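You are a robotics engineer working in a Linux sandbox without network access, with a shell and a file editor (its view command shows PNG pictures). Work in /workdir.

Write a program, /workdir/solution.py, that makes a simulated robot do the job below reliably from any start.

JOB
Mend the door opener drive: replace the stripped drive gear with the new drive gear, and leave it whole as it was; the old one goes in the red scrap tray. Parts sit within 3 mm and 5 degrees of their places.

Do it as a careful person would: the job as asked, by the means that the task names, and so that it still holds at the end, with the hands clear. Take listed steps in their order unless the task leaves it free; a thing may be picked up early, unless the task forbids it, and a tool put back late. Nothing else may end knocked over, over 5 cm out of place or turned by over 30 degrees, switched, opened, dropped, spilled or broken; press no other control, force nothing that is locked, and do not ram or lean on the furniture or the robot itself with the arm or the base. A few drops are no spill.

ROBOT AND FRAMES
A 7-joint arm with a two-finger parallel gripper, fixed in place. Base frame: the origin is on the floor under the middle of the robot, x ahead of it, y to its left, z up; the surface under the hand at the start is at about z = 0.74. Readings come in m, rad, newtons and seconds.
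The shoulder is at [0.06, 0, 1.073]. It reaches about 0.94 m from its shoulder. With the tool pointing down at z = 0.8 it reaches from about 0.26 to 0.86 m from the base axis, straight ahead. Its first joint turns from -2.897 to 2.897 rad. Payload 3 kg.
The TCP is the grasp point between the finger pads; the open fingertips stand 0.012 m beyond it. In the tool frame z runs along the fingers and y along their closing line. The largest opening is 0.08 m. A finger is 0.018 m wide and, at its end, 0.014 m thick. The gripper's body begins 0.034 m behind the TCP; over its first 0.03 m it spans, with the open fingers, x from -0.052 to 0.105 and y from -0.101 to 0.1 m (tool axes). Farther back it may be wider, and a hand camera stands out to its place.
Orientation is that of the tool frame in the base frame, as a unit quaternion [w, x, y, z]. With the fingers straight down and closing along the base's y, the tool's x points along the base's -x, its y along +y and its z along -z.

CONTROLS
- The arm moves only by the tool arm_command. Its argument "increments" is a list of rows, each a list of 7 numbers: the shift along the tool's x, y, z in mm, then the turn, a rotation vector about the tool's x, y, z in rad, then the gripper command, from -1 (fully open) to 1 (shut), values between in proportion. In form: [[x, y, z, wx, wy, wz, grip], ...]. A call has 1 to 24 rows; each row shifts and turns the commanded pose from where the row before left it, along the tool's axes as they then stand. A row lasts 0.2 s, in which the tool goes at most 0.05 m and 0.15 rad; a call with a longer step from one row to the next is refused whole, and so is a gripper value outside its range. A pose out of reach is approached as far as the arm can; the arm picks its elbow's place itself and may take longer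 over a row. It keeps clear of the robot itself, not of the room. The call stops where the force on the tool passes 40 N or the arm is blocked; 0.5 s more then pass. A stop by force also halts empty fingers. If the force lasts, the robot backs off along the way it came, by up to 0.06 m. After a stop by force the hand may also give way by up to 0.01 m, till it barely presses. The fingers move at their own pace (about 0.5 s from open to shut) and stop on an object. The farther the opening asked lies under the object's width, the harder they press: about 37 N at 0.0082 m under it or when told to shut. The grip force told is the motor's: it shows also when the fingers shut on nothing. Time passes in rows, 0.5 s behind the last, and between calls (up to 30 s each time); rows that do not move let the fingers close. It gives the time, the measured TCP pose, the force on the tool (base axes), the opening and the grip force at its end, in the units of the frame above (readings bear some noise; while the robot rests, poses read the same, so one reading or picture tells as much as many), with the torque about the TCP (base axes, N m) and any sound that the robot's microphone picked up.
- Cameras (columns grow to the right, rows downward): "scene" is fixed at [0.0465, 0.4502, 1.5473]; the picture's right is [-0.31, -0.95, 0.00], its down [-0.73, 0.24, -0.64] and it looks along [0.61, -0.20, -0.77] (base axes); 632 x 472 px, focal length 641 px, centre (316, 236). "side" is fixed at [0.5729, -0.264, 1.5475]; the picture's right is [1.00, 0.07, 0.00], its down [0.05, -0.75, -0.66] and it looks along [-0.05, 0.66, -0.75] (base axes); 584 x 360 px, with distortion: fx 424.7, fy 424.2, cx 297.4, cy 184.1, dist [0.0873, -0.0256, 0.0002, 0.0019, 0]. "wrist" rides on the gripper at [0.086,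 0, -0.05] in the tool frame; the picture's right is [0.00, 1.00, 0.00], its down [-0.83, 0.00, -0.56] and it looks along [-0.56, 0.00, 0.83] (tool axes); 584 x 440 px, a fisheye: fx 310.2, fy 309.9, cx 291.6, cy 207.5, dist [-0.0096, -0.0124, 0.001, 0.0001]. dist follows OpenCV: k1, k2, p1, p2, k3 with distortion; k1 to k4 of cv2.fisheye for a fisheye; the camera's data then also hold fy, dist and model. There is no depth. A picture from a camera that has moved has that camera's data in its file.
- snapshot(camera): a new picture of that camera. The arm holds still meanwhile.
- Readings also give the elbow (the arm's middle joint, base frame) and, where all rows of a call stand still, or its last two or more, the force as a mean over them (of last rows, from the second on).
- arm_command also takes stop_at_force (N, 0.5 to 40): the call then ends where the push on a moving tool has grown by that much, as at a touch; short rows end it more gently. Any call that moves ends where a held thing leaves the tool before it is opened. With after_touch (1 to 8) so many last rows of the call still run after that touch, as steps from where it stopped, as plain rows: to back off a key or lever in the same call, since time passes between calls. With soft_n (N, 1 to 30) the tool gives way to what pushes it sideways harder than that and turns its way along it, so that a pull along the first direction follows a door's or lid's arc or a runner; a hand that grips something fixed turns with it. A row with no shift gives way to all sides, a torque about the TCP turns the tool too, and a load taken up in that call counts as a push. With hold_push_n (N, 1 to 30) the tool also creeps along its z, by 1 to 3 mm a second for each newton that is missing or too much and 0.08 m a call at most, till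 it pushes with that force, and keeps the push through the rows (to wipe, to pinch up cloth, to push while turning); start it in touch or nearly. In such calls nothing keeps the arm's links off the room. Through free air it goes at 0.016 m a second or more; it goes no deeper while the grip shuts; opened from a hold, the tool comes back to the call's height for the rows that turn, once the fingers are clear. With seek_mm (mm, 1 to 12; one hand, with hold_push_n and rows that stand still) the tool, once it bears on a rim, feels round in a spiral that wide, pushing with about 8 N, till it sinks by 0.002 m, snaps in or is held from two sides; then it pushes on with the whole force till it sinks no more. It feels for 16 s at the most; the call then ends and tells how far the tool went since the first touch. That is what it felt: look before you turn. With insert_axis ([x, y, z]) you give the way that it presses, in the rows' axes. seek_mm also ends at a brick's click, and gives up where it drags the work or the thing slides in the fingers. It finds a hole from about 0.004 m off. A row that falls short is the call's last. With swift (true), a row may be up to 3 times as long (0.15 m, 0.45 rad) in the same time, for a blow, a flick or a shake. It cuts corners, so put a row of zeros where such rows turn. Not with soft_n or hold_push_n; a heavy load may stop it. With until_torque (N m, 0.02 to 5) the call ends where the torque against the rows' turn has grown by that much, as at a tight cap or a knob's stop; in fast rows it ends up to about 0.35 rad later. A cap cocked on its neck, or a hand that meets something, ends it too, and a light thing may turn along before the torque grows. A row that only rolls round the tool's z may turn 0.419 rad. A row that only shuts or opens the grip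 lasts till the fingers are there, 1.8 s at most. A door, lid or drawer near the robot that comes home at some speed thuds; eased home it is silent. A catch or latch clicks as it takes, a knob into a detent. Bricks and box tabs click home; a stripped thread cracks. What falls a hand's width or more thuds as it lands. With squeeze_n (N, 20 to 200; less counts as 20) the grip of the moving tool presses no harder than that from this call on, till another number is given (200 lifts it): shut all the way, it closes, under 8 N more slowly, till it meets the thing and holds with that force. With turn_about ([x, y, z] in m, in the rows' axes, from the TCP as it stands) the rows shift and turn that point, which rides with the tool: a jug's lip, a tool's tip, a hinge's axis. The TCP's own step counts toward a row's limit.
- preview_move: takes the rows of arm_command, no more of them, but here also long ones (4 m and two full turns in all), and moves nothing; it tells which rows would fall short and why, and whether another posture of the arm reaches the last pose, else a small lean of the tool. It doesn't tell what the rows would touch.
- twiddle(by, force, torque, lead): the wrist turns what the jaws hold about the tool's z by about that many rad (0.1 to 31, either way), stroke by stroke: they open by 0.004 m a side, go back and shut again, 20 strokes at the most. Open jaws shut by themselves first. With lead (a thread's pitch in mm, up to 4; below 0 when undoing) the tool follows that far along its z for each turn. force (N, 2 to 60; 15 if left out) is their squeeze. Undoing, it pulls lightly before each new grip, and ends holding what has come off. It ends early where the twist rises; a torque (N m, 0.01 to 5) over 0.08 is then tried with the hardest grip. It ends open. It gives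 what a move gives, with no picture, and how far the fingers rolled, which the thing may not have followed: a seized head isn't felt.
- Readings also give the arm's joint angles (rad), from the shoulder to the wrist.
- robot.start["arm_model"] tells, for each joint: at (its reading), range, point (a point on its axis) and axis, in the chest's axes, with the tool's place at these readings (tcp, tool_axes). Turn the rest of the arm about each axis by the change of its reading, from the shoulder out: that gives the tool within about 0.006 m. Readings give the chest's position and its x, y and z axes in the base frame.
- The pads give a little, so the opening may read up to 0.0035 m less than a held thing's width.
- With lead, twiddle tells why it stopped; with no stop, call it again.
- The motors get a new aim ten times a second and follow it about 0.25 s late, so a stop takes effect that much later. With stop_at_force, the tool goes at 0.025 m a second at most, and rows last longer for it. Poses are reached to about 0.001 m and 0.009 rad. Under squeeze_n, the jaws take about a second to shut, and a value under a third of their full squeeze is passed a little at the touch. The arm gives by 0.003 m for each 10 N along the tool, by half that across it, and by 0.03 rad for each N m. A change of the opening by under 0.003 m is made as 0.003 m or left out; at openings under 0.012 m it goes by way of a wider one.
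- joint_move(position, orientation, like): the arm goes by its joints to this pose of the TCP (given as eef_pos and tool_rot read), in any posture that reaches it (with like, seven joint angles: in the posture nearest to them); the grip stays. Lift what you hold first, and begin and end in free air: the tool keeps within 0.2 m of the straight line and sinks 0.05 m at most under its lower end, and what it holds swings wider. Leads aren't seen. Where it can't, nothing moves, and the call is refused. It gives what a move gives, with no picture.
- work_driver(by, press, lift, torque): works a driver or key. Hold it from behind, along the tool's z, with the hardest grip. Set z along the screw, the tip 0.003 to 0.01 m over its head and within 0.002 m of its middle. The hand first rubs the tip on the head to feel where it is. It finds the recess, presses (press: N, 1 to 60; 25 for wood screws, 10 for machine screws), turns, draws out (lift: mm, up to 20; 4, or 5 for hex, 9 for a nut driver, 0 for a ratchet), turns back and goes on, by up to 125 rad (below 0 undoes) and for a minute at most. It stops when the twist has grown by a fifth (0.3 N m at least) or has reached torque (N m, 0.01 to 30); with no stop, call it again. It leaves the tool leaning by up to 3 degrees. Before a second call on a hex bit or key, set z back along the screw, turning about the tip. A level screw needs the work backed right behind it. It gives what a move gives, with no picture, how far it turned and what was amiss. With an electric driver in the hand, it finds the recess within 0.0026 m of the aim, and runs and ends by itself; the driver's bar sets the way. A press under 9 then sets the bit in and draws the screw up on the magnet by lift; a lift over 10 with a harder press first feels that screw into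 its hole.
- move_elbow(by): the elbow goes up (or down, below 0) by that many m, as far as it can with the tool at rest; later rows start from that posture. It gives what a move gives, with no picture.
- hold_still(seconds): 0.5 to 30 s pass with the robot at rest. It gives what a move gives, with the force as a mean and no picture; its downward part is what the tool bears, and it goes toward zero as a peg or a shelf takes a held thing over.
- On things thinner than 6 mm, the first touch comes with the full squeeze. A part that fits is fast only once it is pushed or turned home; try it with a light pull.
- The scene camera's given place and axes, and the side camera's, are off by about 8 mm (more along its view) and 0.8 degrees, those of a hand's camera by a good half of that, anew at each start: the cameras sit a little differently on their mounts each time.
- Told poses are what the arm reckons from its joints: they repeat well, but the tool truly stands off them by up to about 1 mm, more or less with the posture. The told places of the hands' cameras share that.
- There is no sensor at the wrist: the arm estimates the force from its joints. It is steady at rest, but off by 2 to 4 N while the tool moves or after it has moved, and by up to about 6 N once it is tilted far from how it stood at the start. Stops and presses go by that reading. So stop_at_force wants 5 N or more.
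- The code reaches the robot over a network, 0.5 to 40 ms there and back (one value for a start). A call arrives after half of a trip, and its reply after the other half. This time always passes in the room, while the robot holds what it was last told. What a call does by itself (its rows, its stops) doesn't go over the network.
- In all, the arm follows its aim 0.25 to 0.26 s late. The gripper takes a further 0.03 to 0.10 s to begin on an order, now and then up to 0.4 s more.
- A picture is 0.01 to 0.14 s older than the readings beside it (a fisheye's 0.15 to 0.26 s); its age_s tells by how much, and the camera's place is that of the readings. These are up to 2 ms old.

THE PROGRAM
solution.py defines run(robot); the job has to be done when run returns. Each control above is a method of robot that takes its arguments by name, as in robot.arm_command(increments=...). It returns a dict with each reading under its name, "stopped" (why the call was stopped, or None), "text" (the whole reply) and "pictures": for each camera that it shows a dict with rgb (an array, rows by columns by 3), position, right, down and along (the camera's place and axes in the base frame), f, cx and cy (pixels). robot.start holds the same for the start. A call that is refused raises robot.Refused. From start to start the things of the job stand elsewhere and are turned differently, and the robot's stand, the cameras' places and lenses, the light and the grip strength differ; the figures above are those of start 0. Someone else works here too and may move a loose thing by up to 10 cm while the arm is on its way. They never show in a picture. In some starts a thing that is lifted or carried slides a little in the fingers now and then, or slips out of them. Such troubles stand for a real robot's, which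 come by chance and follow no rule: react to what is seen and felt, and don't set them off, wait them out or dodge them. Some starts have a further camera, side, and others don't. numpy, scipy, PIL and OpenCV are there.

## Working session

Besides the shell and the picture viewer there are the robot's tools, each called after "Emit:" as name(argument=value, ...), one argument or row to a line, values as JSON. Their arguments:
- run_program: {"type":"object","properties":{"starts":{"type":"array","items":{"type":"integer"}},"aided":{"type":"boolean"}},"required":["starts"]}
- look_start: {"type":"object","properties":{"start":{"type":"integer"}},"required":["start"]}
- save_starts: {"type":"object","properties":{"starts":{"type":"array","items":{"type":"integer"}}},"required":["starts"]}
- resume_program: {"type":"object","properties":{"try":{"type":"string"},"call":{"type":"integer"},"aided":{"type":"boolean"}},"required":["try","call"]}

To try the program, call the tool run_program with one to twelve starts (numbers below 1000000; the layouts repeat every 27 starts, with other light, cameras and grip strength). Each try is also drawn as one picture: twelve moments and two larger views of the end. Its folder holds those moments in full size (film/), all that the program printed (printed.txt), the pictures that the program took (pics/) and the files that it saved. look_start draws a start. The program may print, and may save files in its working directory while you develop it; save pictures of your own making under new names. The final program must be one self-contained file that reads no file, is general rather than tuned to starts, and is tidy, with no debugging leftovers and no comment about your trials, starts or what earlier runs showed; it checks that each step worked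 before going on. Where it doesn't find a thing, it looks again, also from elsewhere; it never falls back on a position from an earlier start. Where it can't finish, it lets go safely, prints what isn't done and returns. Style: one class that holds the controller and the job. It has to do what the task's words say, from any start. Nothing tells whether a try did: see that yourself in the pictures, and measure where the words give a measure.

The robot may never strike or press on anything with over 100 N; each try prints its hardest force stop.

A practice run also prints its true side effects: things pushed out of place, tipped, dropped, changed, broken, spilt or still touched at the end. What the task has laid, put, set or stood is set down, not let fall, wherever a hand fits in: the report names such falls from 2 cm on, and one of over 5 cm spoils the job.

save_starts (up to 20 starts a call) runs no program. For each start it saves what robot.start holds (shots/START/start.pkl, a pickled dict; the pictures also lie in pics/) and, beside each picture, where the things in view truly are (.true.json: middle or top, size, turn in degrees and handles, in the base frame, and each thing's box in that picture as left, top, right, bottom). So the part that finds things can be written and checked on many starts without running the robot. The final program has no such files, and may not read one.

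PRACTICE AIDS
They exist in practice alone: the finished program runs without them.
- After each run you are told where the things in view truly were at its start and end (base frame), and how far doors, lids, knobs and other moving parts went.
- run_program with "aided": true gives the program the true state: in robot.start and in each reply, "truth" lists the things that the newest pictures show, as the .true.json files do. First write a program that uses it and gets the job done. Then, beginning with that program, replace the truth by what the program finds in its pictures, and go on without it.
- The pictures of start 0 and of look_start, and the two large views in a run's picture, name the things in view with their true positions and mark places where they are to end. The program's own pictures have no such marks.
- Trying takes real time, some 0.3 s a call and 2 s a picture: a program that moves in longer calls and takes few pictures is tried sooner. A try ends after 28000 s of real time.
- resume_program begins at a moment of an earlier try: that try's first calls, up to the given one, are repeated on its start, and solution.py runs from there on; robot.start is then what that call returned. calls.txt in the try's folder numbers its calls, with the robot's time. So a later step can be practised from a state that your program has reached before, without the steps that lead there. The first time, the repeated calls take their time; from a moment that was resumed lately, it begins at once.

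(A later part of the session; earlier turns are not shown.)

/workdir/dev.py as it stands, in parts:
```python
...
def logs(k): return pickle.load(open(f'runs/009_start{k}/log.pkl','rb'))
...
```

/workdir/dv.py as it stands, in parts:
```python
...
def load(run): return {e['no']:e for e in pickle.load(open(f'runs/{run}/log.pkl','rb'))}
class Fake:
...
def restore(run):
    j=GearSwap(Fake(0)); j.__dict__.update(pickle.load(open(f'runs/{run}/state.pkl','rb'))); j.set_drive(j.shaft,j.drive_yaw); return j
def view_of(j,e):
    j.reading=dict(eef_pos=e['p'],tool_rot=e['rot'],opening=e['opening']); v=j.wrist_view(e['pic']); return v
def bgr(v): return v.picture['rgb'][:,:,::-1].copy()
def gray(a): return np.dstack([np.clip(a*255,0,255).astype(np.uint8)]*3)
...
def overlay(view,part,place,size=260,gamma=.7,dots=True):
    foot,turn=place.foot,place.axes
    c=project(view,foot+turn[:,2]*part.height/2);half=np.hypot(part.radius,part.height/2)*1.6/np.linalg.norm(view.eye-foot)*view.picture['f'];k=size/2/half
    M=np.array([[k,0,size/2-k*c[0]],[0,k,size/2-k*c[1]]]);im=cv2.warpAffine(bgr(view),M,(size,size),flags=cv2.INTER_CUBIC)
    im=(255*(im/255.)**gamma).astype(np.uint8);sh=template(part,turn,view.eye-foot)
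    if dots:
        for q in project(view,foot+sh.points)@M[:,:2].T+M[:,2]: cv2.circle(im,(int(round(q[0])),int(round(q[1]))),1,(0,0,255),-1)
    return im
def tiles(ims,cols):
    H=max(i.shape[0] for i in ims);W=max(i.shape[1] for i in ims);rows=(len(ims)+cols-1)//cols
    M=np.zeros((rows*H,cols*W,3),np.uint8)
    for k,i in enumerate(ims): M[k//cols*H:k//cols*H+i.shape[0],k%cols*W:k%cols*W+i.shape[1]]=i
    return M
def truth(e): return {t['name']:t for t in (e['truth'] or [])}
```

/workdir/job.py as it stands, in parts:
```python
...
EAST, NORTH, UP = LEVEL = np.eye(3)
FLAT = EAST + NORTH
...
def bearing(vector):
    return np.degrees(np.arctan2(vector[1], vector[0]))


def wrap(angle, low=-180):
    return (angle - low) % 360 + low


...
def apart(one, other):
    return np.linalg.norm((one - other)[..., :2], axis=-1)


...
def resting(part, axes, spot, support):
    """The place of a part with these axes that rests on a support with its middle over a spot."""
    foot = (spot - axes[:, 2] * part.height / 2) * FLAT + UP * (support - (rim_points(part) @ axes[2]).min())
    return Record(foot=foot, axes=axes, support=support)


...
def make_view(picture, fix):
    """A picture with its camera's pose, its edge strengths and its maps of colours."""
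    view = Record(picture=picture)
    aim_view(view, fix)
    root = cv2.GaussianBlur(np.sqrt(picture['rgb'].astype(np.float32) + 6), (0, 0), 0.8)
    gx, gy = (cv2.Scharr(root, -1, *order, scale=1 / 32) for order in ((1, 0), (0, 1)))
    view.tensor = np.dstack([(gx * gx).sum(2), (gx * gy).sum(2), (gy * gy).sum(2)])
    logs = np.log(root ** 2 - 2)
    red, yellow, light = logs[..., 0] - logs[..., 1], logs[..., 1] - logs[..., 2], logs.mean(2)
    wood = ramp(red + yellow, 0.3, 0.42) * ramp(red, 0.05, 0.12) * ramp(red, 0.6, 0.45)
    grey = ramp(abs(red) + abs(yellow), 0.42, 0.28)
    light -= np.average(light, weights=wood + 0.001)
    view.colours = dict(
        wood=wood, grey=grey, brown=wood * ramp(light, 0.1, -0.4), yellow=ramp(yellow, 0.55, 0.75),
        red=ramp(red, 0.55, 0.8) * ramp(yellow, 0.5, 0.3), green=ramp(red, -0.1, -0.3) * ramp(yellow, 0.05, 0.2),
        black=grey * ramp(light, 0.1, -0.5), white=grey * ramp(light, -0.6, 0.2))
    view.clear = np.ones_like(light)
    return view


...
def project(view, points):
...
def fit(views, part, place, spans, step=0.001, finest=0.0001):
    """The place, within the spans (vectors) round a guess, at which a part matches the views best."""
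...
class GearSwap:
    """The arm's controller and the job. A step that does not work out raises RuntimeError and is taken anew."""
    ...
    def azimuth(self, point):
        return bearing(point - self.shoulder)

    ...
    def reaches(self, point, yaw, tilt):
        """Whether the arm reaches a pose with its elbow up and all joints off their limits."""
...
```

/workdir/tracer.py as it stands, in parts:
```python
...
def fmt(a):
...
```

Emit:
run_program(
  starts=[1,2,3,4,18,21],
  aided=true,
)

```text
start 1: the program ran to its end; ended at 427 s after 231 calls; force stops 0; side effects: none; picture: runs/013_start1/film.png
truly, at the start (base frame, m): new drive gear middle [0.425, 0.734, 0.756], turned -157.0 degrees; shaft collar middle [0.53, 0.502, 0.831], turned -45.0 degrees; limit gear middle [0.53, 0.502, 0.849], turned -45.0 degrees; retainer cap middle [0.53, 0.502, 0.869], turned -45.0 degrees; stripped drive gear middle [0.53, 0.502, 0.806], turned -135.0 degrees; red scrap tray top [0.731, 0.228, 0.744], turned -23.0 degrees
truly, at the end (base frame, m): new drive gear middle [0.531, 0.502, 0.806], turned -134.0 degrees; shaft collar middle [0.531, 0.502, 0.831], turned -46.0 degrees; limit gear middle [0.531, 0.502, 0.849], turned -45.0 degrees; retainer cap middle [0.53, 0.502, 0.869], turned -45.0 degrees; stripped drive gear middle [0.726, 0.228, 0.76], turned -109.0 degrees; red scrap tray top [0.731, 0.228, 0.744], turned -23.0 degrees; leaflet middle [0.774, 0.637, 0.873], turned -44.0 degrees; scrap tray middle [0.731, 0.228, 0.754], turned -23.0 degrees
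Trying again: the new drive gear is not where it was.
The drive is mended and the stripped gear is in the scrap tray.

start 2: the program ran to its end; ended at 437 s after 200 calls; force stops 0; side effects: none; picture: runs/013_start2/film.png
truly, at the start (base frame, m): new drive gear middle [0.393, 0.642, 0.756], turned 93.0 degrees; shaft collar middle [0.495, 0.396, 0.831], turned -45.0 degrees; limit gear middle [0.495, 0.396, 0.849], turned -45.0 degrees; retainer cap middle [0.495, 0.396, 0.869], turned -45.0 degrees; stripped drive gear middle [0.495, 0.396, 0.806], turned -135.0 degrees; red scrap tray top [0.684, 0.145, 0.744], turned -51.0 degrees
truly, at the end (base frame, m): new drive gear middle [0.393, 0.642, 0.756], turned 93.0 degrees; shaft collar middle [0.338, 0.578, 0.748], turned -45.0 degrees; limit gear middle [0.361, 0.465, 0.75], turned -45.0 degrees; retainer cap middle [0.383, 0.534, 0.748], turned -45.0 degrees; stripped drive gear middle [0.516, 0.231, 0.756], turned -158.0 degrees; red scrap tray top [0.684, 0.145, 0.744], turned -51.0 degrees; gear grease can middle [0.403, 0.969, 0.77], turned -37.0 degrees
Trying again: the stripped drive gear slipped out of the fingers.
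Stopped: the stripped drive gear was not found. Not done: scrap the stripped drive gear, fit the new drive gear, fit the shaft collar, fit the limit gear, fit the retainer cap

start 3: the program ran to its end; ended at 397 s after 214 calls; force stops 0; side effects: none; picture: runs/013_start3/film.png
truly, at the start (base frame, m): new drive gear middle [0.493, 0.526, 0.756], turned 101.0 degrees; shaft collar middle [0.672, 0.431, 0.831], turned -45.0 degrees; limit gear middle [0.672, 0.431, 0.849], turned -45.0 degrees; retainer cap middle [0.672, 0.431, 0.869], turned -45.0 degrees; stripped drive gear middle [0.672, 0.431, 0.806], turned -135.0 degrees; red scrap tray top [0.798, 0.185, 0.744], turned -42.0 degrees
truly, at the end (base frame, m): new drive gear middle [0.672, 0.431, 0.806], turned -139.0 degrees; shaft collar middle [0.671, 0.431, 0.831], turned -45.0 degrees; limit gear middle [0.672, 0.431, 0.849], turned -45.0 degrees; retainer cap middle [0.672, 0.431, 0.869], turned -44.0 degrees; stripped drive gear middle [0.797, 0.182, 0.76], turned -101.0 degrees; red scrap tray top [0.798, 0.185, 0.744], turned -42.0 degrees; leaflet middle [0.831, 0.595, 0.873], turned -32.0 degrees; scrap tray middle [0.798, 0.185, 0.754], turned -42.0 degrees
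Trying again: the shaft collar is not where it was.
The drive is mended and the stripped gear is in the scrap tray.

start 4: the program ran to its end; ended at 376 s after 201 calls; force stops 0; side effects: none; picture: runs/013_start4/film.png
truly, at the start (base frame, m): new drive gear middle [0.388, 0.424, 0.756], turned -67.0 degrees; shaft collar middle [0.495, 0.467, 0.831], turned -45.0 degrees; limit gear middle [0.495, 0.467, 0.849], turned -45.0 degrees; retainer cap middle [0.495, 0.467, 0.869], turned -45.0 degrees; stripped drive gear middle [0.495, 0.467, 0.806], turned -135.0 degrees; red scrap tray top [0.635, 0.2, 0.744], turned -35.0 degrees; scrap tray middle [0.635, 0.2, 0.754], turned -35.0 degrees
truly, at the end (base frame, m): new drive gear middle [0.495, 0.467, 0.806], turned -138.0 degrees; shaft collar middle [0.495, 0.467, 0.831], turned -75.0 degrees; limit gear middle [0.495, 0.467, 0.849], turned -44.0 degrees; retainer cap middle [0.495, 0.467, 0.869], turned -45.0 degrees; stripped drive gear middle [0.635, 0.199, 0.76], turned -175.0 degrees; red scrap tray top [0.635, 0.2, 0.744], turned -35.0 degrees; leaflet middle [0.753, 0.565, 0.873], turned -38.0 degrees; scrap tray middle [0.635, 0.2, 0.754], turned -35.0 degrees
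Trying again: the shaft collar slipped out of the fingers.
The drive is mended and the stripped gear is in the scrap tray.

start 18: the program ran to its end; ended at 288 s after 156 calls; force stops 0; side effects: none; picture: runs/013_start18/film.png
truly, at the start (base frame, m): new drive gear middle [0.492, 0.18, 0.756], turned -177.0 degrees; shaft collar middle [0.58, -0.02, 0.831], turned -90.0 degrees; limit gear middle [0.58, -0.02, 0.849], turned -90.0 degrees; retainer cap middle [0.58, -0.02, 0.869], turned -90.0 degrees; stripped drive gear middle [0.58, -0.02, 0.806], turned 180.0 degrees; red scrap tray top [0.524, -0.347, 0.744], turned -120.0 degrees
truly, at the end (base frame, m): new drive gear middle [0.58, -0.02, 0.806], turned 175.0 degrees; shaft collar middle [0.58, -0.02, 0.831], turned -90.0 degrees; limit gear middle [0.58, -0.02, 0.849], turned -91.0 degrees; retainer cap middle [0.58, -0.02, 0.869], turned -90.0 degrees; stripped drive gear middle [0.525, -0.347, 0.76], turned 167.0 degrees; red scrap tray top [0.524, -0.347, 0.744], turned -120.0 degrees; leaflet middle [0.858, -0.024, 0.873], turned -110.0 degrees; scrap tray middle [0.524, -0.347, 0.754], turned -120.0 degrees
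The drive is mended and the stripped gear is in the scrap tray.

start 21: the program ran to its end; ended at 342 s after 186 calls; force stops 0; side effects: none; picture: runs/013_start21/film.png
truly, at the start (base frame, m): new drive gear middle [0.44, 0.736, 0.756], turned 87.0 degrees; shaft collar middle [0.46, 0.431, 0.831], turned -45.0 degrees; limit gear middle [0.46, 0.431, 0.849], turned -45.0 degrees; retainer cap middle [0.46, 0.431, 0.869], turned -45.0 degrees; stripped drive gear middle [0.46, 0.431, 0.806], turned -135.0 degrees; red scrap tray top [0.68, 0.175, 0.744], turned -36.0 degrees
truly, at the end (base frame, m): new drive gear middle [0.46, 0.432, 0.806], turned -135.0 degrees; shaft collar middle [0.459, 0.431, 0.831], turned -45.0 degrees; limit gear middle [0.46, 0.431, 0.849], turned -45.0 degrees; retainer cap middle [0.46, 0.431, 0.869], turned -45.0 degrees; stripped drive gear middle [0.681, 0.173, 0.76], turned -136.0 degrees; red scrap tray top [0.68, 0.175, 0.744], turned -36.0 degrees; leaflet middle [0.731, 0.598, 0.873], turned -40.0 degrees; scrap tray middle [0.68, 0.175, 0.754], turned -36.0 degrees
Trying again: the stripped drive gear slipped out of the fingers.
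The drive is mended and the stripped gear is in the scrap tray.
```

```bash
cd /workdir; python tr.py '013*'; cat > o4.py <<'E'
from dv import *
import re,sys
for run in sorted(glob.glob('runs/'+sys.argv[1])):
    L=load(run[5:]); T=open(run+'/trace.txt').read()
    ks=re.findall(r'keyway_yaw\(view(\d+).*\n.*= (\S+)',T)
    ins=re.findall(r'> insert\((\S+), 40\)',T)
    print(run,[(n,k,truth(L[int(n)]).get('new drive gear',{}).get('yaw')) for n,k in ks],ins,round(L[max(L)]['yaw'],1),
      [(n,truth(e).get('new drive gear',{}).get('yaw')) for n,e in L.items() if 'mount' in e['tag'] and 'insert' in e['tag']][:3])
E
python o4.py '013*'; awk '/> insert\(.*, 40\)/,/< mount/' runs/013_start18/trace.txt | cut -c1-200
```

```text
013_start1 find insp+@28(0.426 0.735 L0 740 0.56) 
  mount:new@83 restage [104: the new drive gear is not where it was.] find insp+@111(0.387 0.805 L0 740 0.46) restage 
  mount:retainer@211 [230: The drive is mended and the stripped gear is in the scrap tray.] cpu 18
013_start2 find insp+@29(0.393 0.642 L0 740 0.71) 
  scrap:stripped@68 [78: the stripped drive gear slipped out of the fingers.] find insp-@86(0.517 0.232 L0 740 0.33) insp-@92(0.616 0.105 L136 740 0.14) insp-@98(0.517 0.232 L0 740 0.32) insp-@102(0.573 0.479 L136 740 0.17) insp-@108(0.579 0.476 L136 740 0.17) insp-@112(0.699 0.415 L136 740 0.17) insp-@118(0.637 0.436 L136 740 0.17) insp-@122(0.496 0.257 L136 740 0.13) insp-@132(0.780 0.717 L136 740 0.00) insp-@136(0.636 0.437 L136 740 0.17) insp-@143(0.382 0.910 L136 740 0.19) insp-@150(0.516 0.231 L0 740 0.32) insp-@154(0.683 0.423 L136 740 0.16) insp-@160(0.517 0.232 L0 740 0.34) insp-@164(0.642 0.431 L136 740 0.17) insp-@170(0.824 0.343 L136 740 0.18) insp-@176(0.517 0.232 L0 740 0.33) insp-@180(0.820 0.348 L136 740 0.13) insp-@190(0.634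 0.077 L136 740 0.15) insp-@197(0.683 0.827 L90 740 0.30) [199: Stopped: the stripped drive gear was not found. Not done: scrap the stripped drive gear, f] cpu 42
013_start3 find insp+@28(0.492 0.526 L0 740 0.70) 
  mount:new@86 restage 
  mount:shaft@152 [154: the shaft collar is not where it was.] find insp+@161(0.616 0.311 L0 740 0.99) 
  mount:retainer@192 [213: The drive is mended and the stripped gear is in the scrap tray.] cpu 15
013_start4 find insp+@29(0.388 0.424 L0 740 0.72) 
  set_aside:shaft@54 [61: the shaft collar slipped out of the fingers.] find insp+@68(0.437 0.595 L0 740 0.95) 
  mount:new@84 restage 
  mount:retainer@182 [200: The drive is mended and the stripped gear is in the scrap tray.] cpu 14
013_start18 find insp+@29(0.492 0.181 L0 740 0.72) 
  mount:retainer@134 [155: The drive is mended and the stripped gear is in the scrap tray.] cpu 11
013_start21 find insp+@29(0.439 0.736 L0 740 0.61) 
  scrap:stripped@68 [77: the stripped drive gear slipped out of the fingers.] find 
  mount:new@98 restage 
  mount:retainer@167 [185: The drive is mended and the stripped gear is in the scrap tray.] cpu 13
runs/013_start1 [('86', '203', -157.0), ('102', '244', -117.0), ('113', '244', -116.0), ('130', '242', -118.0), ('132', '242', -118.0), ('163', '215', -144.0), ('165', '215', -144.0)] ['520', '525.8'] 314.8 [(140, -136.0), (146, -136.0), (171, -134.0)]
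runs/013_start18 [('88', '183', -177.0), ('90', '184', -177.0)] ['474.2'] 270.0 [(96, 179.0), (102, 175.0), (113, 175.0)]
runs/013_start2 [] [] 315.0 []
runs/013_start21 [('101', '85', 87.0), ('117', '239', -123.0), ('119', '237', -123.0)] ['522'] 315.0 [(129, -135.0), (135, -135.0), (146, -135.0)]
runs/013_start3 [('88', '100', 101.0), ('102', '222', -137.0), ('104', '222', -137.0), ('137', '206', -153.0), ('139', '207', -153.0)] ['520.4', '518.8'] 315.2 [(110, -134.0), (121, -134.0), (145, -139.0)]
runs/013_start4 [('86', '293', -67.0), ('103', '243', -116.0), ('105', '244', -116.0), ('136', '217', -143.0), ('138', '216', -143.0)] ['518.9', '526.6'] 314.8 [(112, -135.0), (119, -144.0), (145, -138.0)]
    > insert(474.2, 40)
      > travel(([ 0.5784 -0.0164  0.923 ], 474.2, 40))
        #95 t=190 arm 23r  -> [0.5777, -0.0159, 0.9231] F[-1.5, -0.6, -3.7] o0.0281  
      #96 snap
      > check_hold(view96)
        fit P([ 0.5796 -0.0194  0.8903] lean 1 brg 180 sup 0.000 sc 0.37)
      < check_hold = True
      #97 t=191 arm 5r {'stop_at_force': 7} -> [0.5783, -0.0167, 0.9068] F[0.5, -0.8, -3.6] o0.0281  
      #98 t=197 arm 24r {'stop_at_force': 7} -> [0.5784, -0.0162, 0.8353] F[-2.7, -1.1, -3.5] o0.0278  
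      #99 t=198 arm 7r {'stop_at_force': 7} -> [0.5786, -0.0162, 0.8224] F[-1.0, -0.8, -2.1] o0.0278 stopped in row 7: the force on the tool changed by as much as was asked; the commanded pose now lie
      > let_go(0.04)
        #100 t=200 arm 1r  -> [0.5786, -0.0162, 0.8224] F[-0.8, -0.9, -2.9] o0.0398  
        #101 t=202 arm 10r  -> [0.5785, -0.0165, 0.9114] F[-0.7, -1.3, -1.9] o0.0398  
      #102 snap
      > confirm(new drive gear, view102)
        > on_shaft(view102, new drive gear)
        < on_shaft = P([ 0.5798 -0.0199  0.79  ] lean 0 brg 0 sup 0.793 sc 0.21)
      < confirm = 3.6e-05
  < mount = False
```

```bash
cd /workdir && for k in 4 3 1; do echo == $k; awk '/> insert\(.*, 40\)/,/< mount/' runs/013_start$k/trace.txt | grep -v -E 'travel|snap|> ' | sed 's/stopped in row/STOP/; s/: the force on the tool.*//; s/{.stop_at_force.: /{/' | cut -c1-130; done
```

```text
== 4
        fit P([0.4938 0.4654 0.8904] lean 1 brg -147 sup 0.000 sc 0.39)
      < check_hold = True
        < on_shaft = P([0.4949 0.4658 0.7925] lean 0 brg 0 sup 0.795 sc 0.36)
      < confirm = 0.00254
  < mount = False
        fit P([0.4941 0.4654 0.8887] lean 0 brg -113 sup 0.000 sc 0.39)
      < check_hold = True
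        < on_shaft = P([0.4949 0.4658 0.792 ] lean 0 brg 0 sup 0.793 sc 0.32)
      < confirm = 0.002046
  < mount = False [1.1s]
== 3
        fit P([0.6701 0.4314 0.8908] lean 1 brg -128 sup 0.000 sc 0.36)
      < check_hold = True
        < on_shaft = P([0.671  0.4317 0.7931] lean 0 brg 0 sup 0.795 sc 0.33)
      < confirm = 0.003052
  < mount = False
        fit P([0.6714 0.4325 0.8908] lean 0 brg -180 sup 0.000 sc 0.34)
      < check_hold = True
        < on_shaft = P([0.671  0.4317 0.7922] lean 0 brg 0 sup 0.793 sc 0.35)
      < confirm = 0.00222
  < mount = False
== 1
        fit P([0.5306 0.5011 0.8906] lean 0 brg 44 sup 0.000 sc 0.40)
      < check_hold = True
        < on_shaft = P([0.5306 0.5019 0.7938] lean 0 brg 0 sup 0.794 sc 0.23)
      < confirm = 0.00381
  < mount = False [1.1s]
        fit P([0.5292 0.5028 0.8911] lean 0 brg -104 sup 0.000 sc 0.37)
      < check_hold = True
        < on_shaft = P([0.5306 0.5019 0.7913] lean 0 brg 0 sup 0.793 sc 0.32)
      < confirm = 0.001268
  < mount = False [1.1s]
```

```bash
cd /workdir && awk '/> insert\(.*, 40\)/,/< mount/' runs/013_start4/trace.txt | grep -E '#' | grep -v snap| sed 's/stopped in row/STOP/; s/: the force on the tool.*//; s/{.stop_at_force.: /{/' | cut -c1-130; cat > o5.py <<'E'
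from dv import *
ims=[]
for run,n in (('013_start4',119),('013_start4',145),('013_start1',146),('013_start18',102),('013_start3',121),('012_start0',108)):
    L=load(run); j=restore(run); j.held=None
    e=L[n]; v=view_of(j,e); t=truth(e)['new drive gear']; print(t, j.shaft)
    pl=resting(j.new,LEVEL,j.shaft,0.79)
    ims+=[overlay(v,j.new,pl,400,1,False),overlay(v,j.new,pl,400,1)]
    print([(round(z,4),round(fit([v],j.new,resting(j.new,LEVEL,j.shaft,z),LEVEL[:2]*0.0015,0.0004).score,2)) for z in np.arange(.787,.796,.001)])
cv2.imwrite('v/a.png',tiles(ims,4))
E
python o5.py | sed 's/np.float64//g; s/np.float32//g'
```

```text
        #110 t=217 arm 24r  -> [0.49, 0.4666, 0.9234] F[-0.7, 0.1, 0.3] o0.0281  
        #111 t=218 arm 1r  -> [0.49, 0.4666, 0.9234] F[-0.9, 0.1, 0.5] o0.0281  
      #113 t=219 arm 5r {7} -> [0.4916, 0.4675, 0.9076] F[0.5, -0.5, 2.6] o0.0278  
      #114 t=220 arm 2r  -> [0.4912, 0.4671, 0.9072] F[0.2, 0.2, 1.6] o0.0278  
      #115 t=226 arm 24r {7} -> [0.4911, 0.4668, 0.8356] F[0.8, -0.4, 2.4] o0.0276  
      #116 t=228 arm 7r {7} -> [0.491, 0.4671, 0.823] F[0.2, -0.3, 2.1] o0.0276 STOP 7
        #117 t=228 arm 1r  -> [0.491, 0.4671, 0.8229] F[0.4, -0.4, 1.6] o0.0396  
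        #118 t=231 arm 10r  -> [0.4907, 0.4669, 0.9117] F[-0.4, -0.8, -0.2] o0.0396  
        #143 t=281 arm 24r  -> [0.4903, 0.4661, 0.9237] F[0.1, 0.2, 0.4] o0.0276  
        #144 t=282 arm 1r  -> [0.4902, 0.4661, 0.9236] F[0.3, -0.1, 0.6] o0.0276  
      #146 t=284 arm 4r {7} -> [0.4911, 0.4667, 0.9093] F[1.5, -0.7, 2.1] o0.0276  
      #147 t=288 arm 24r {7} -> [0.4912, 0.4669, 0.8531] F[-0.1, -2.4, 1.5] o0.0274 STOP 21
      #148 t=291 arm 12r {7} -> [0.491, 0.4668, 0.8228] F[-1.3, -1.0, 5.7] o0.0274  
        #149 t=292 arm 1r  -> [0.4913, 0.4664, 0.8211] F[0.6, -0.3, 2.9] o0.0405  
        #150 t=295 arm 11r  -> [0.4911, 0.4666, 0.9118] F[-0.2, -0.7, 1.3] o0.0405  
{'name': 'new drive gear', 'centre': [0.495, 0.466, 0.806], 'size': [0.063, 0.063, 0.033], 'yaw': -144.0, 'tilt': 0, 'foot_top_z': [0.79, 0.823]} [0.4949 0.4658 0.    ]
[((0.787), (0.31)), ((0.788), (0.33)), ((0.789), (0.34)), ((0.79), (0.34)), ((0.791), (0.35)), ((0.792), (0.35)), ((0.793), (0.36)), ((0.794), (0.36)), ((0.795), (0.35)), ((0.796), (0.35))]
{'name': 'new drive gear', 'centre': [0.495, 0.466, 0.907], 'size': [0.063, 0.063, 0.033], 'yaw': -138.0, 'tilt': 0, 'foot_top_z': [0.891, 0.924]} [0.4949 0.4658 0.    ]
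[((0.787), (-0.06)), ((0.788), (-0.07)), ((0.789), (-0.07)), ((0.79), (-0.07)), ((0.791), (-0.07)), ((0.792), (-0.05)), ((0.793), (-0.05)), ((0.794), (-0.05)), ((0.795), (-0.05)), ((0.796), (-0.05))]
{'name': 'new drive gear', 'centre': [0.531, 0.502, 0.806], 'size': [0.063, 0.063, 0.033], 'yaw': -136.0, 'tilt': 0, 'foot_top_z': [0.79, 0.823]} [0.5306 0.5019 0.    ]
[((0.787), (0.25)), ((0.788), (0.26)), ((0.789), (0.27)), ((0.79), (0.28)), ((0.791), (0.28)), ((0.792), (0.29)), ((0.793), (0.29)), ((0.794), (0.29)), ((0.795), (0.29)), ((0.796), (0.28))]
{'name': 'new drive gear', 'centre': [0.58, -0.02, 0.806], 'size': [0.063, 0.063, 0.033], 'yaw': 175.0, 'tilt': 0, 'foot_top_z': [0.79, 0.823]} [ 0.5798 -0.0199  0.    ]
[((0.787), (0.32)), ((0.788), (0.33)), ((0.789), (0.34)), ((0.79), (0.35)), ((0.791), (0.35)), ((0.792), (0.35)), ((0.793), (0.35)), ((0.794), (0.35)), ((0.795), (0.35)), ((0.796), (0.34))]
{'name': 'new drive gear', 'centre': [0.672, 0.432, 0.806], 'size': [0.063, 0.063, 0.033], 'yaw': -134.0, 'tilt': 0, 'foot_top_z': [0.79, 0.823]} [0.671  0.4317 0.    ]
[((0.787), (0.29)), ((0.788), (0.31)), ((0.789), (0.33)), ((0.79), (0.34)), ((0.791), (0.35)), ((0.792), (0.36)), ((0.793), (0.37)), ((0.794), (0.37)), ((0.795), (0.37)), ((0.796), (0.37))]
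{'name': 'new drive gear', 'centre': [0.495, 0.325, 0.806], 'size': [0.063, 0.063, 0.033], 'yaw': -135.0, 'tilt': 0, 'foot_top_z': [0.79, 0.823]} [0.4954 0.3253 0.    ]
[((0.787), (0.36)), ((0.788), (0.37)), ((0.789), (0.37)), ((0.79), (0.38)), ((0.791), (0.38)), ((0.792), (0.38)), ((0.793), (0.38)), ((0.794), (0.38)), ((0.795), (0.38)), ((0.796), (0.37))]
```

View /workdir/v/a.png

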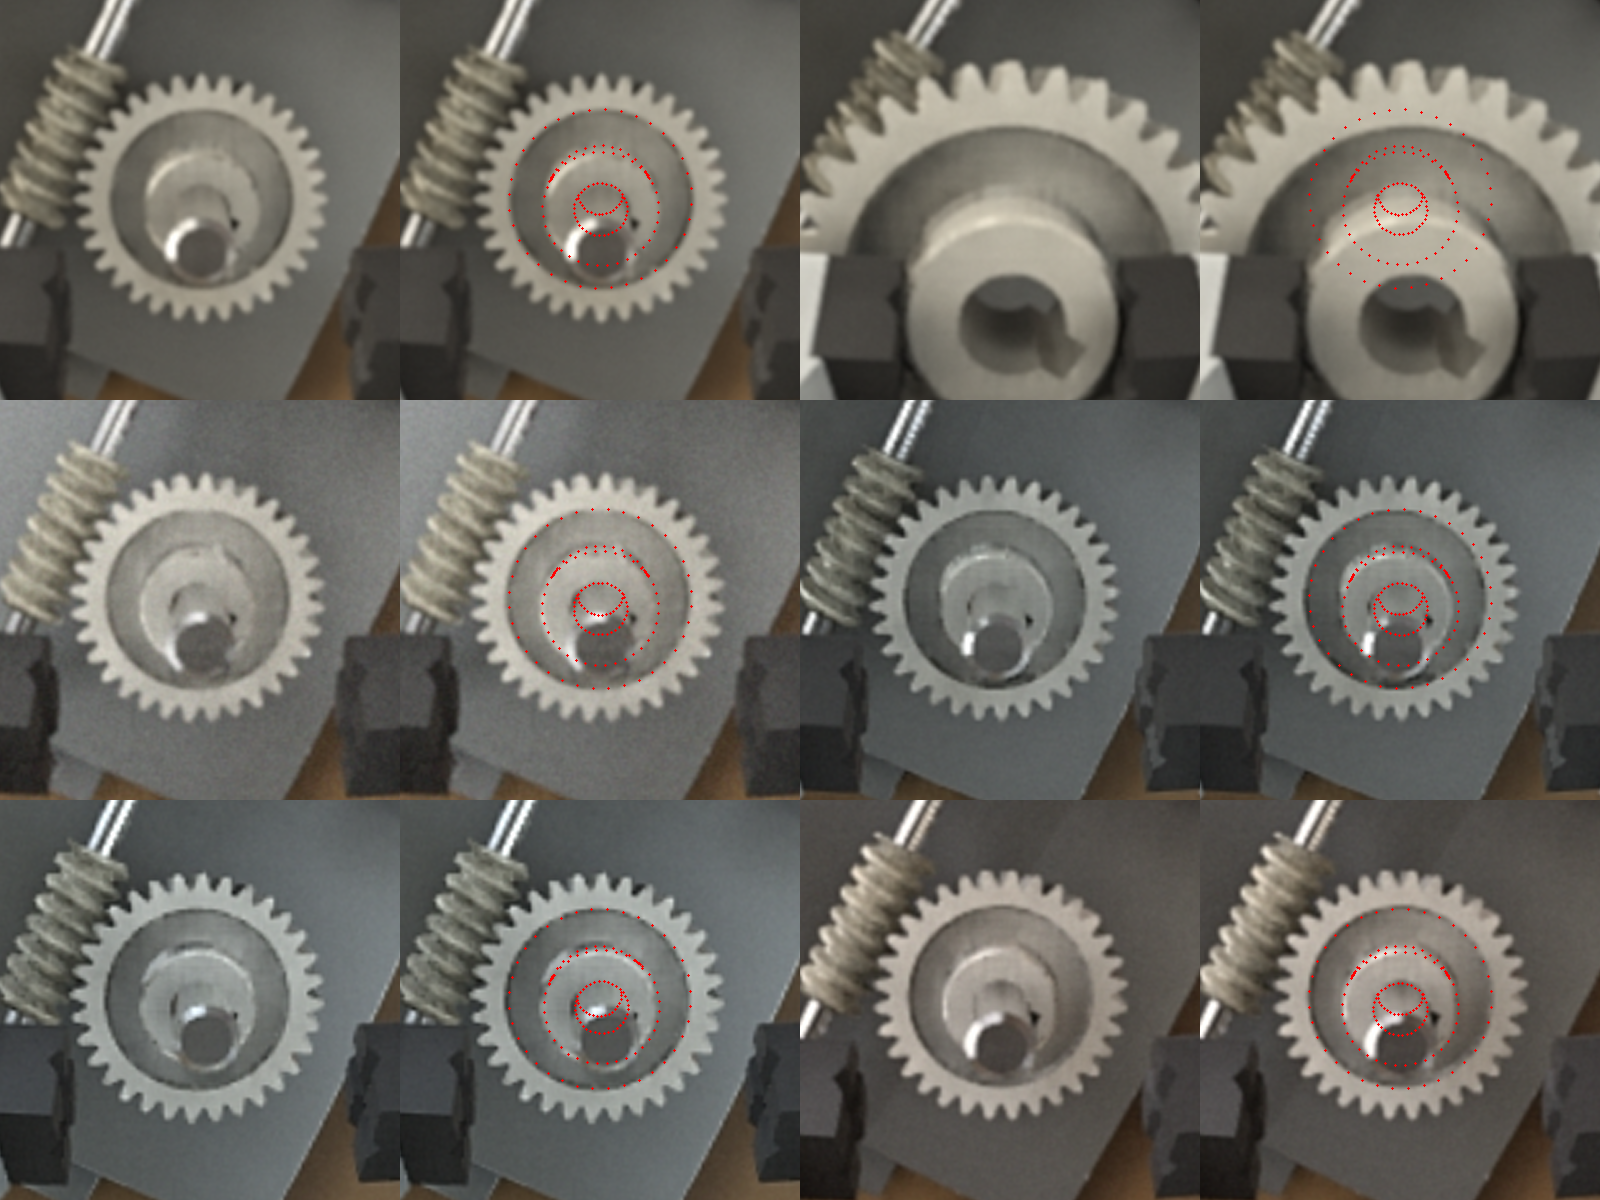

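```bash
cd /workdir && cat > o6.py <<'E'
from dv import *
rows=[]
for run in sorted(glob.glob('runs/009*')+glob.glob('runs/01[23]*')):
    for e in pickle.load(open(run+'/log.pkl','rb')):
        if .026<e['opening']<.03 and e['truth']:
            R=e['R'] if 'R' in e else Rotation.from_quat(np.roll(e['rot'],-1)).as_matrix()
            for t in e['truth']:
                if 'drive gear' in t['name'] and np.linalg.norm(np.array(t['centre'])-e['p'])<.03:
                    rows.append((round(wrap(bearing(R[:,1])-t['yaw'],0)%180),e['opening'],t['name'][:3],run[5:],e.get('no',e['tag'])))
from collections import Counter
print(sorted(Counter((r[0],r[1],r[2]) for r in rows).items()))
E
python o6.py; for k in 1 3 4 21; do grep -E -A9 '> grasp\(new' runs/013_start$k/trace.txt | grep -E 'grasp|1r  ->' | cut -c1-110 | grep -E 'grasp|o0.02'; done
```

```text
[((6, 0.0269, 'new'), 1), ((6, 0.0271, 'new'), 3), ((8, 0.0274, 'new'), 3), ((9, 0.0274, 'new'), 2), ((20, 0.0281, 'new'), 2), ((22, 0.0281, 'str'), 1), ((24, 0.0281, 'new'), 1), ((24, 0.0281, 'str'), 2), ((24, 0.0283, 'new'), 1), ((25, 0.0281, 'new'), 12), ((25, 0.0281, 'str'), 31), ((25, 0.0282, 'new'), 8), ((25, 0.0282, 'str'), 4), ((25, 0.0283, 'new'), 8), ((25, 0.0283, 'str'), 4), ((25, 0.0284, 'new'), 2), ((25, 0.0284, 'str'), 1), ((26, 0.0278, 'new'), 3), ((26, 0.0281, 'str'), 3), ((26, 0.0283, 'new'), 1), ((26, 0.0283, 'str'), 2), ((27, 0.0281, 'new'), 2), ((27, 0.0281, 'str'), 1), ((28, 0.0278, 'str'), 1), ((28, 0.0281, 'new'), 1), ((28, 0.0281, 'str'), 1), ((29, 0.0281, 'str'), 2), ((30, 0.0281, 'new'), 1), ((31, 0.0278, 'new'), 1), ((32, 0.0278, 'new'), 1), ((34, 0.0276, 'new'), 1), ((80, 0.0276, 'new'), 2), ((92, 0.0265, 'new'), 1), ((129, 0.027, 'new'), 3), ((149, 0.0278, 'new'), 3), ((150, 0.0281, 'new'), 2),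 ((154, 0.0281, 'new'), 1), ((155, 0.0281, 'new'), 2)]
      > grasp(new drive gear, 479.8, -20)
        #93 t=181 arm 1r  -> [0.4269, 0.7331, 0.7712] F[-0.9, 0.7, 1.3] o0.0272  
      > grasp(new drive gear, 569.8, 40)
        #120 t=230 arm 1r  -> [0.3831, 0.8023, 0.7727] F[0.2, 1.1, -0.6] o0.0277  
    > grasp(new drive gear, 537, 40)
      #136 t=260 arm 1r  -> [0.313, 0.7659, 0.7727] F[-0.1, 1.7, -1.7] o0.0283  
      > grasp(new drive gear, 519.8, 40)
        #154 t=291 arm 1r  -> [0.5272, 0.5029, 0.8272] F[-0.5, 0.7, -1.9] o0.0281  
          #155 t=296 arm 21r  -> [0.527, 0.5023, 0.9224] F[0.7, 1.4, -2.8] o0.0281  
    > grasp(new drive gear, 516, 40)
      #168 t=323 arm 1r  -> [0.4845, 0.6638, 0.7731] F[-1.0, -0.2, -1.7] o0.0281  
      > grasp(new drive gear, 330.2, 0)
        #93 t=182 arm 1r  -> [0.4924, 0.5257, 0.7696] F[1.3, -0.4, 2.1] o0.027  
    > grasp(new drive gear, 517, 40)
      #107 t=210 arm 1r  -> [0.4891, 0.5257, 0.7726] F[-0.9, -4.3, 0.5] o0.0281  
      > grasp(new drive gear, 520.2, 40)
        #128 t=244 arm 1r  -> [0.6674, 0.4331, 0.8251] F[-0.6, -1.5, 1.1] o0.0281  
          #129 t=248 arm 21r  -> [0.6677, 0.4328, 0.921] F[-1.0, -3.4, -0.9] o0.0281  
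    > grasp(new drive gear, 501, 40)
      #142 t=274 arm 1r  -> [0.5452, 0.5142, 0.7729] F[0.6, -3.0, 2.4] o0.0281  
      > grasp(new drive gear, 524.8, 0)
        #94 t=183 arm 1r  -> [0.388, 0.4229, 0.7694] F[-0.3, -1.2, 1.0] o0.0271  
    > grasp(new drive gear, 538, 40)
      #108 t=210 arm 1r  -> [0.3691, 0.7052, 0.7728] F[0.3, -0.5, 1.4] o0.0281  
        #111 t=218 arm 1r  -> [0.49, 0.4666, 0.9234] F[-0.9, 0.1, 0.5] o0.0281  
      > grasp(new drive gear, 519.8, 40)
        #127 t=242 arm 1r  -> [0.4915, 0.467, 0.8241] F[1.0, -1.6, 1.6] o0.0276  
          #128 t=246 arm 21r  -> [0.4913, 0.4667, 0.9208] F[1.2, -0.9, 0.3] o0.0276  
    > grasp(new drive gear, 518, 40)
      #141 t=274 arm 1r  -> [0.3695, 0.7072, 0.7729] F[0.6, -0.5, 2.1] o0.0278  
        #144 t=282 arm 1r  -> [0.4902, 0.4661, 0.9236] F[0.3, -0.1, 0.6] o0.0276  
      > grasp(new drive gear, 375, -20)
        #107 t=206 arm 1r  -> [0.4376, 0.7357, 0.7717] F[-1.4, 0.0, -2.6] o0.0284  
    > grasp(new drive gear, 534, 40)
      #125 t=239 arm 1r  -> [0.3895, 0.7055, 0.7726] F[1.7, -1.7, -0.2] o0.0281  
```

```bash
cd /workdir && cat > o7.py <<'E'
from dv import *
import json
for k in range(27):
    j=GearSwap(Fake(k)); tr={t['name']:t for c in('scene','wrist') for t in json.load(open(f'shots/{k}/pics/000_{c}.true.json'))['things']}
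    c=np.array(tr['retainer cap']['centre'])*FLAT; y=tr['retainer cap']['yaw']
    print(k,round(float(apart(c,j.shoulder)),2),round(y-j.azimuth(c)),[[int(j.reaches(c+UP*z,y+g,40)) for z in(.8225,.925)] for g in (135,180,205,225)],end=' | ' if k%2==0 else '\n')
E
python o7.py
cat > o8.py <<'E'
from dv import *
run='013_start18';L=load(run); j=restore(run); j.held=None; ims=[]
for n in sorted(L):
    e=L[n]
    if 'calibrate' in e['tag'] or 'take_off' in e['tag']: print(n,e['tag'],e['p'])
for n in (13,17,23,63):
  if n in L:
    v=view_of(j,L[n]); im=cv2.resize(bgr(v),None,fx=1.5,fy=1.5)
    for x in(-.02,0,.02):
        pts=j.shaft+(np.c_[np.full(36,x),.04+.0105*np.cos(np.arange(36)*.1745),.798+.0105*np.sin(np.arange(36)*.1745)])@j.drive.T
        for q in project(v,pts)*1.5+.25: cv2.circle(im,(int(q[0]),int(q[1])),1,(0,0,255),-1)
    ims.append(im[:480,130:750])
cv2.imwrite('v/a.png',tiles(ims,2))
E
python o8.py
```

```text
0 0.54 -82 [[1, 1], [1, 1], [1, 1], [1, 1]] | 1 0.69 -92 [[1, 1], [1, 1], [1, 1], [1, 1]]
2 0.59 -87 [[1, 1], [1, 1], [1, 1], [1, 1]] | 3 0.75 -80 [[0, 0], [1, 1], [1, 1], [1, 1]]
4 0.64 -92 [[1, 1], [1, 1], [1, 1], [1, 1]] | 5 0.54 -87 [[1, 1], [1, 1], [1, 1], [1, 1]]
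6 0.69 -84 [[1, 1], [1, 1], [1, 1], [1, 1]] | 7 0.64 -92 [[1, 1], [1, 1], [1, 1], [1, 1]]
8 0.64 -83 [[1, 1], [1, 1], [1, 1], [1, 1]] | 9 0.54 -82 [[1, 1], [1, 1], [1, 1], [1, 1]]
10 0.64 -88 [[1, 1], [1, 1], [1, 1], [1, 1]] | 11 0.64 -83 [[1, 1], [1, 1], [1, 1], [1, 1]]
12 0.64 -92 [[1, 1], [1, 1], [1, 1], [1, 1]] | 13 0.69 -84 [[1, 1], [1, 1], [1, 1], [1, 1]]
14 0.64 -83 [[1, 1], [1, 1], [1, 1], [1, 1]] | 15 0.69 -92 [[1, 1], [1, 1], [1, 1], [1, 1]]
16 0.69 -88 [[1, 1], [1, 1], [1, 1], [1, 1]] | 17 0.59 -92 [[1, 1], [1, 1], [1, 1], [1, 1]]
18 0.52 -88 [[1, 1], [1, 1], [1, 1], [1, 1]] | 19 0.69 -88 [[1, 1], [1, 1], [1, 1], [1, 1]]
20 0.64 -83 [[1, 1], [1, 1], [1, 1], [1, 1]] | 21 0.59 -92 [[1, 1], [1, 1], [1, 1], [1, 1]]
22 0.64 -92 [[1, 1], [1, 1], [1, 1], [1, 1]] | 23 0.59 -87 [[1, 1], [1, 1], [1, 1], [1, 1]]
24 0.64 -83 [[1, 1], [1, 1], [1, 1], [1, 1]] | 25 0.54 -98 [[1, 1], [1, 1], [1, 1], [1, 1]]
26 0.59 -87 [[1, 1], [1, 1], [1, 1], [1, 1]] | 13 survey/calibrate [0.5765, -0.0197, 0.9199]
16 survey/calibrate [0.5766, -0.0205, 0.92]
18 survey/calibrate [0.5755, -0.0207, 0.9604]
20 survey/calibrate [0.5762, -0.0206, 0.9145]
22 survey/calibrate [0.5758, -0.0206, 0.97]
24 survey/calibrate [0.577, -0.0209, 0.9152]
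31 persist/set_aside/take_off/approach [0.5798, -0.0203, 0.9253]
43 persist/set_aside/take_off/approach [0.58, -0.0202, 0.9093]
55 persist/set_aside/take_off/approach [0.5793, -0.0203, 0.9044]
70 persist/scrap/take_off/approach [0.5778, -0.0162, 0.9048]
```

```bash
cd /workdir && sed -i 's/for n in (13,17,23,63)/for n in (13,16,20,70)/' o8.py && python o8.py >/dev/null
```

```text
(no output)
```

View /workdir/v/a.png

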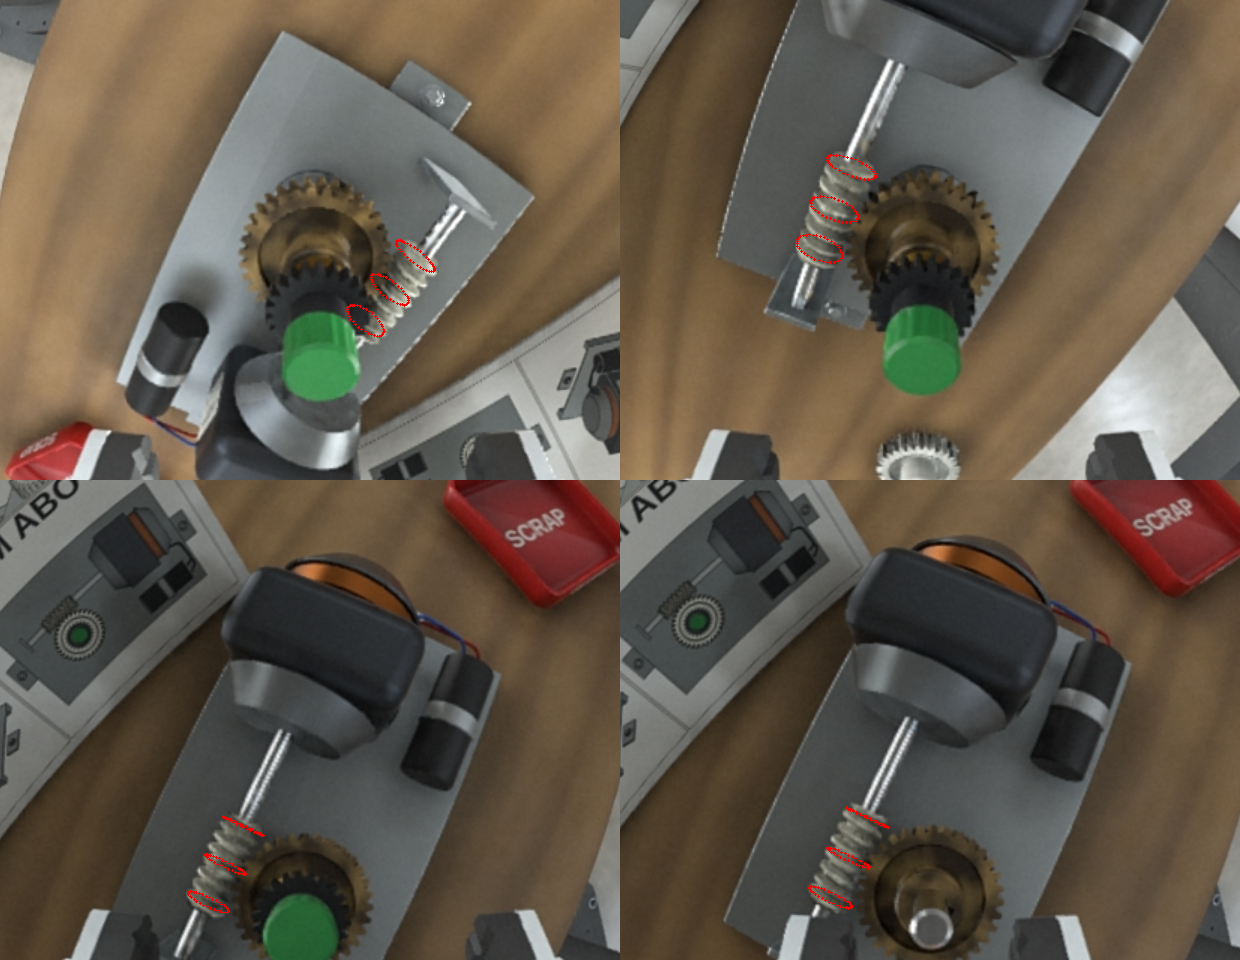

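```bash
cd /workdir && cat > o9.py <<'E'
from dv import *
ims=[]
for run,ns in (('013_start2',(84,86,148)),('013_start18',()),):
  L=load(run); j=restore(run); j.held=None
  for n in ns:
    e=L[n]; v=view_of(j,e); t=truth(e)['stripped drive gear']
    pl=resting(j.old,LEVEL,np.array(t['centre']),0.74); pl=fit([v],j.old,pl,LEVEL[:2]*.003); print(fmt(pl))
    ims+=[overlay(v,j.old,pl,330,1,False),overlay(v,j.old,pl,330,1)]
    v.picture=dict(v.picture,rgb=gray(v.colours['brown'])); ims.append(overlay(v,j.old,pl,330,1,False))
    root = cv2.GaussianBlur(np.sqrt(e['pic']['rgb'].astype(np.float32) + 6), (0, 0), 0.8); logs=np.log(root**2-2)
    v.picture=dict(v.picture,rgb=gray((logs[...,1]-logs[...,2])/.8)); ims.append(overlay(v,j.old,pl,330,1,False))
    v.picture=dict(v.picture,rgb=gray((logs[...,0]-logs[...,1])/.5)); ims.append(overlay(v,j.old,pl,330,1,False))
cv2.imwrite('v/a.png',tiles(ims,5))
E
python o9.py
```

```text
P([0.5169 0.2316 0.74  ] lean 0 brg 0 sup 0.740 sc 0.35)
P([0.5164 0.2318 0.74  ] lean 0 brg 0 sup 0.740 sc 0.31)
P([0.5167 0.2313 0.74  ] lean 0 brg 0 sup 0.740 sc 0.36)
```

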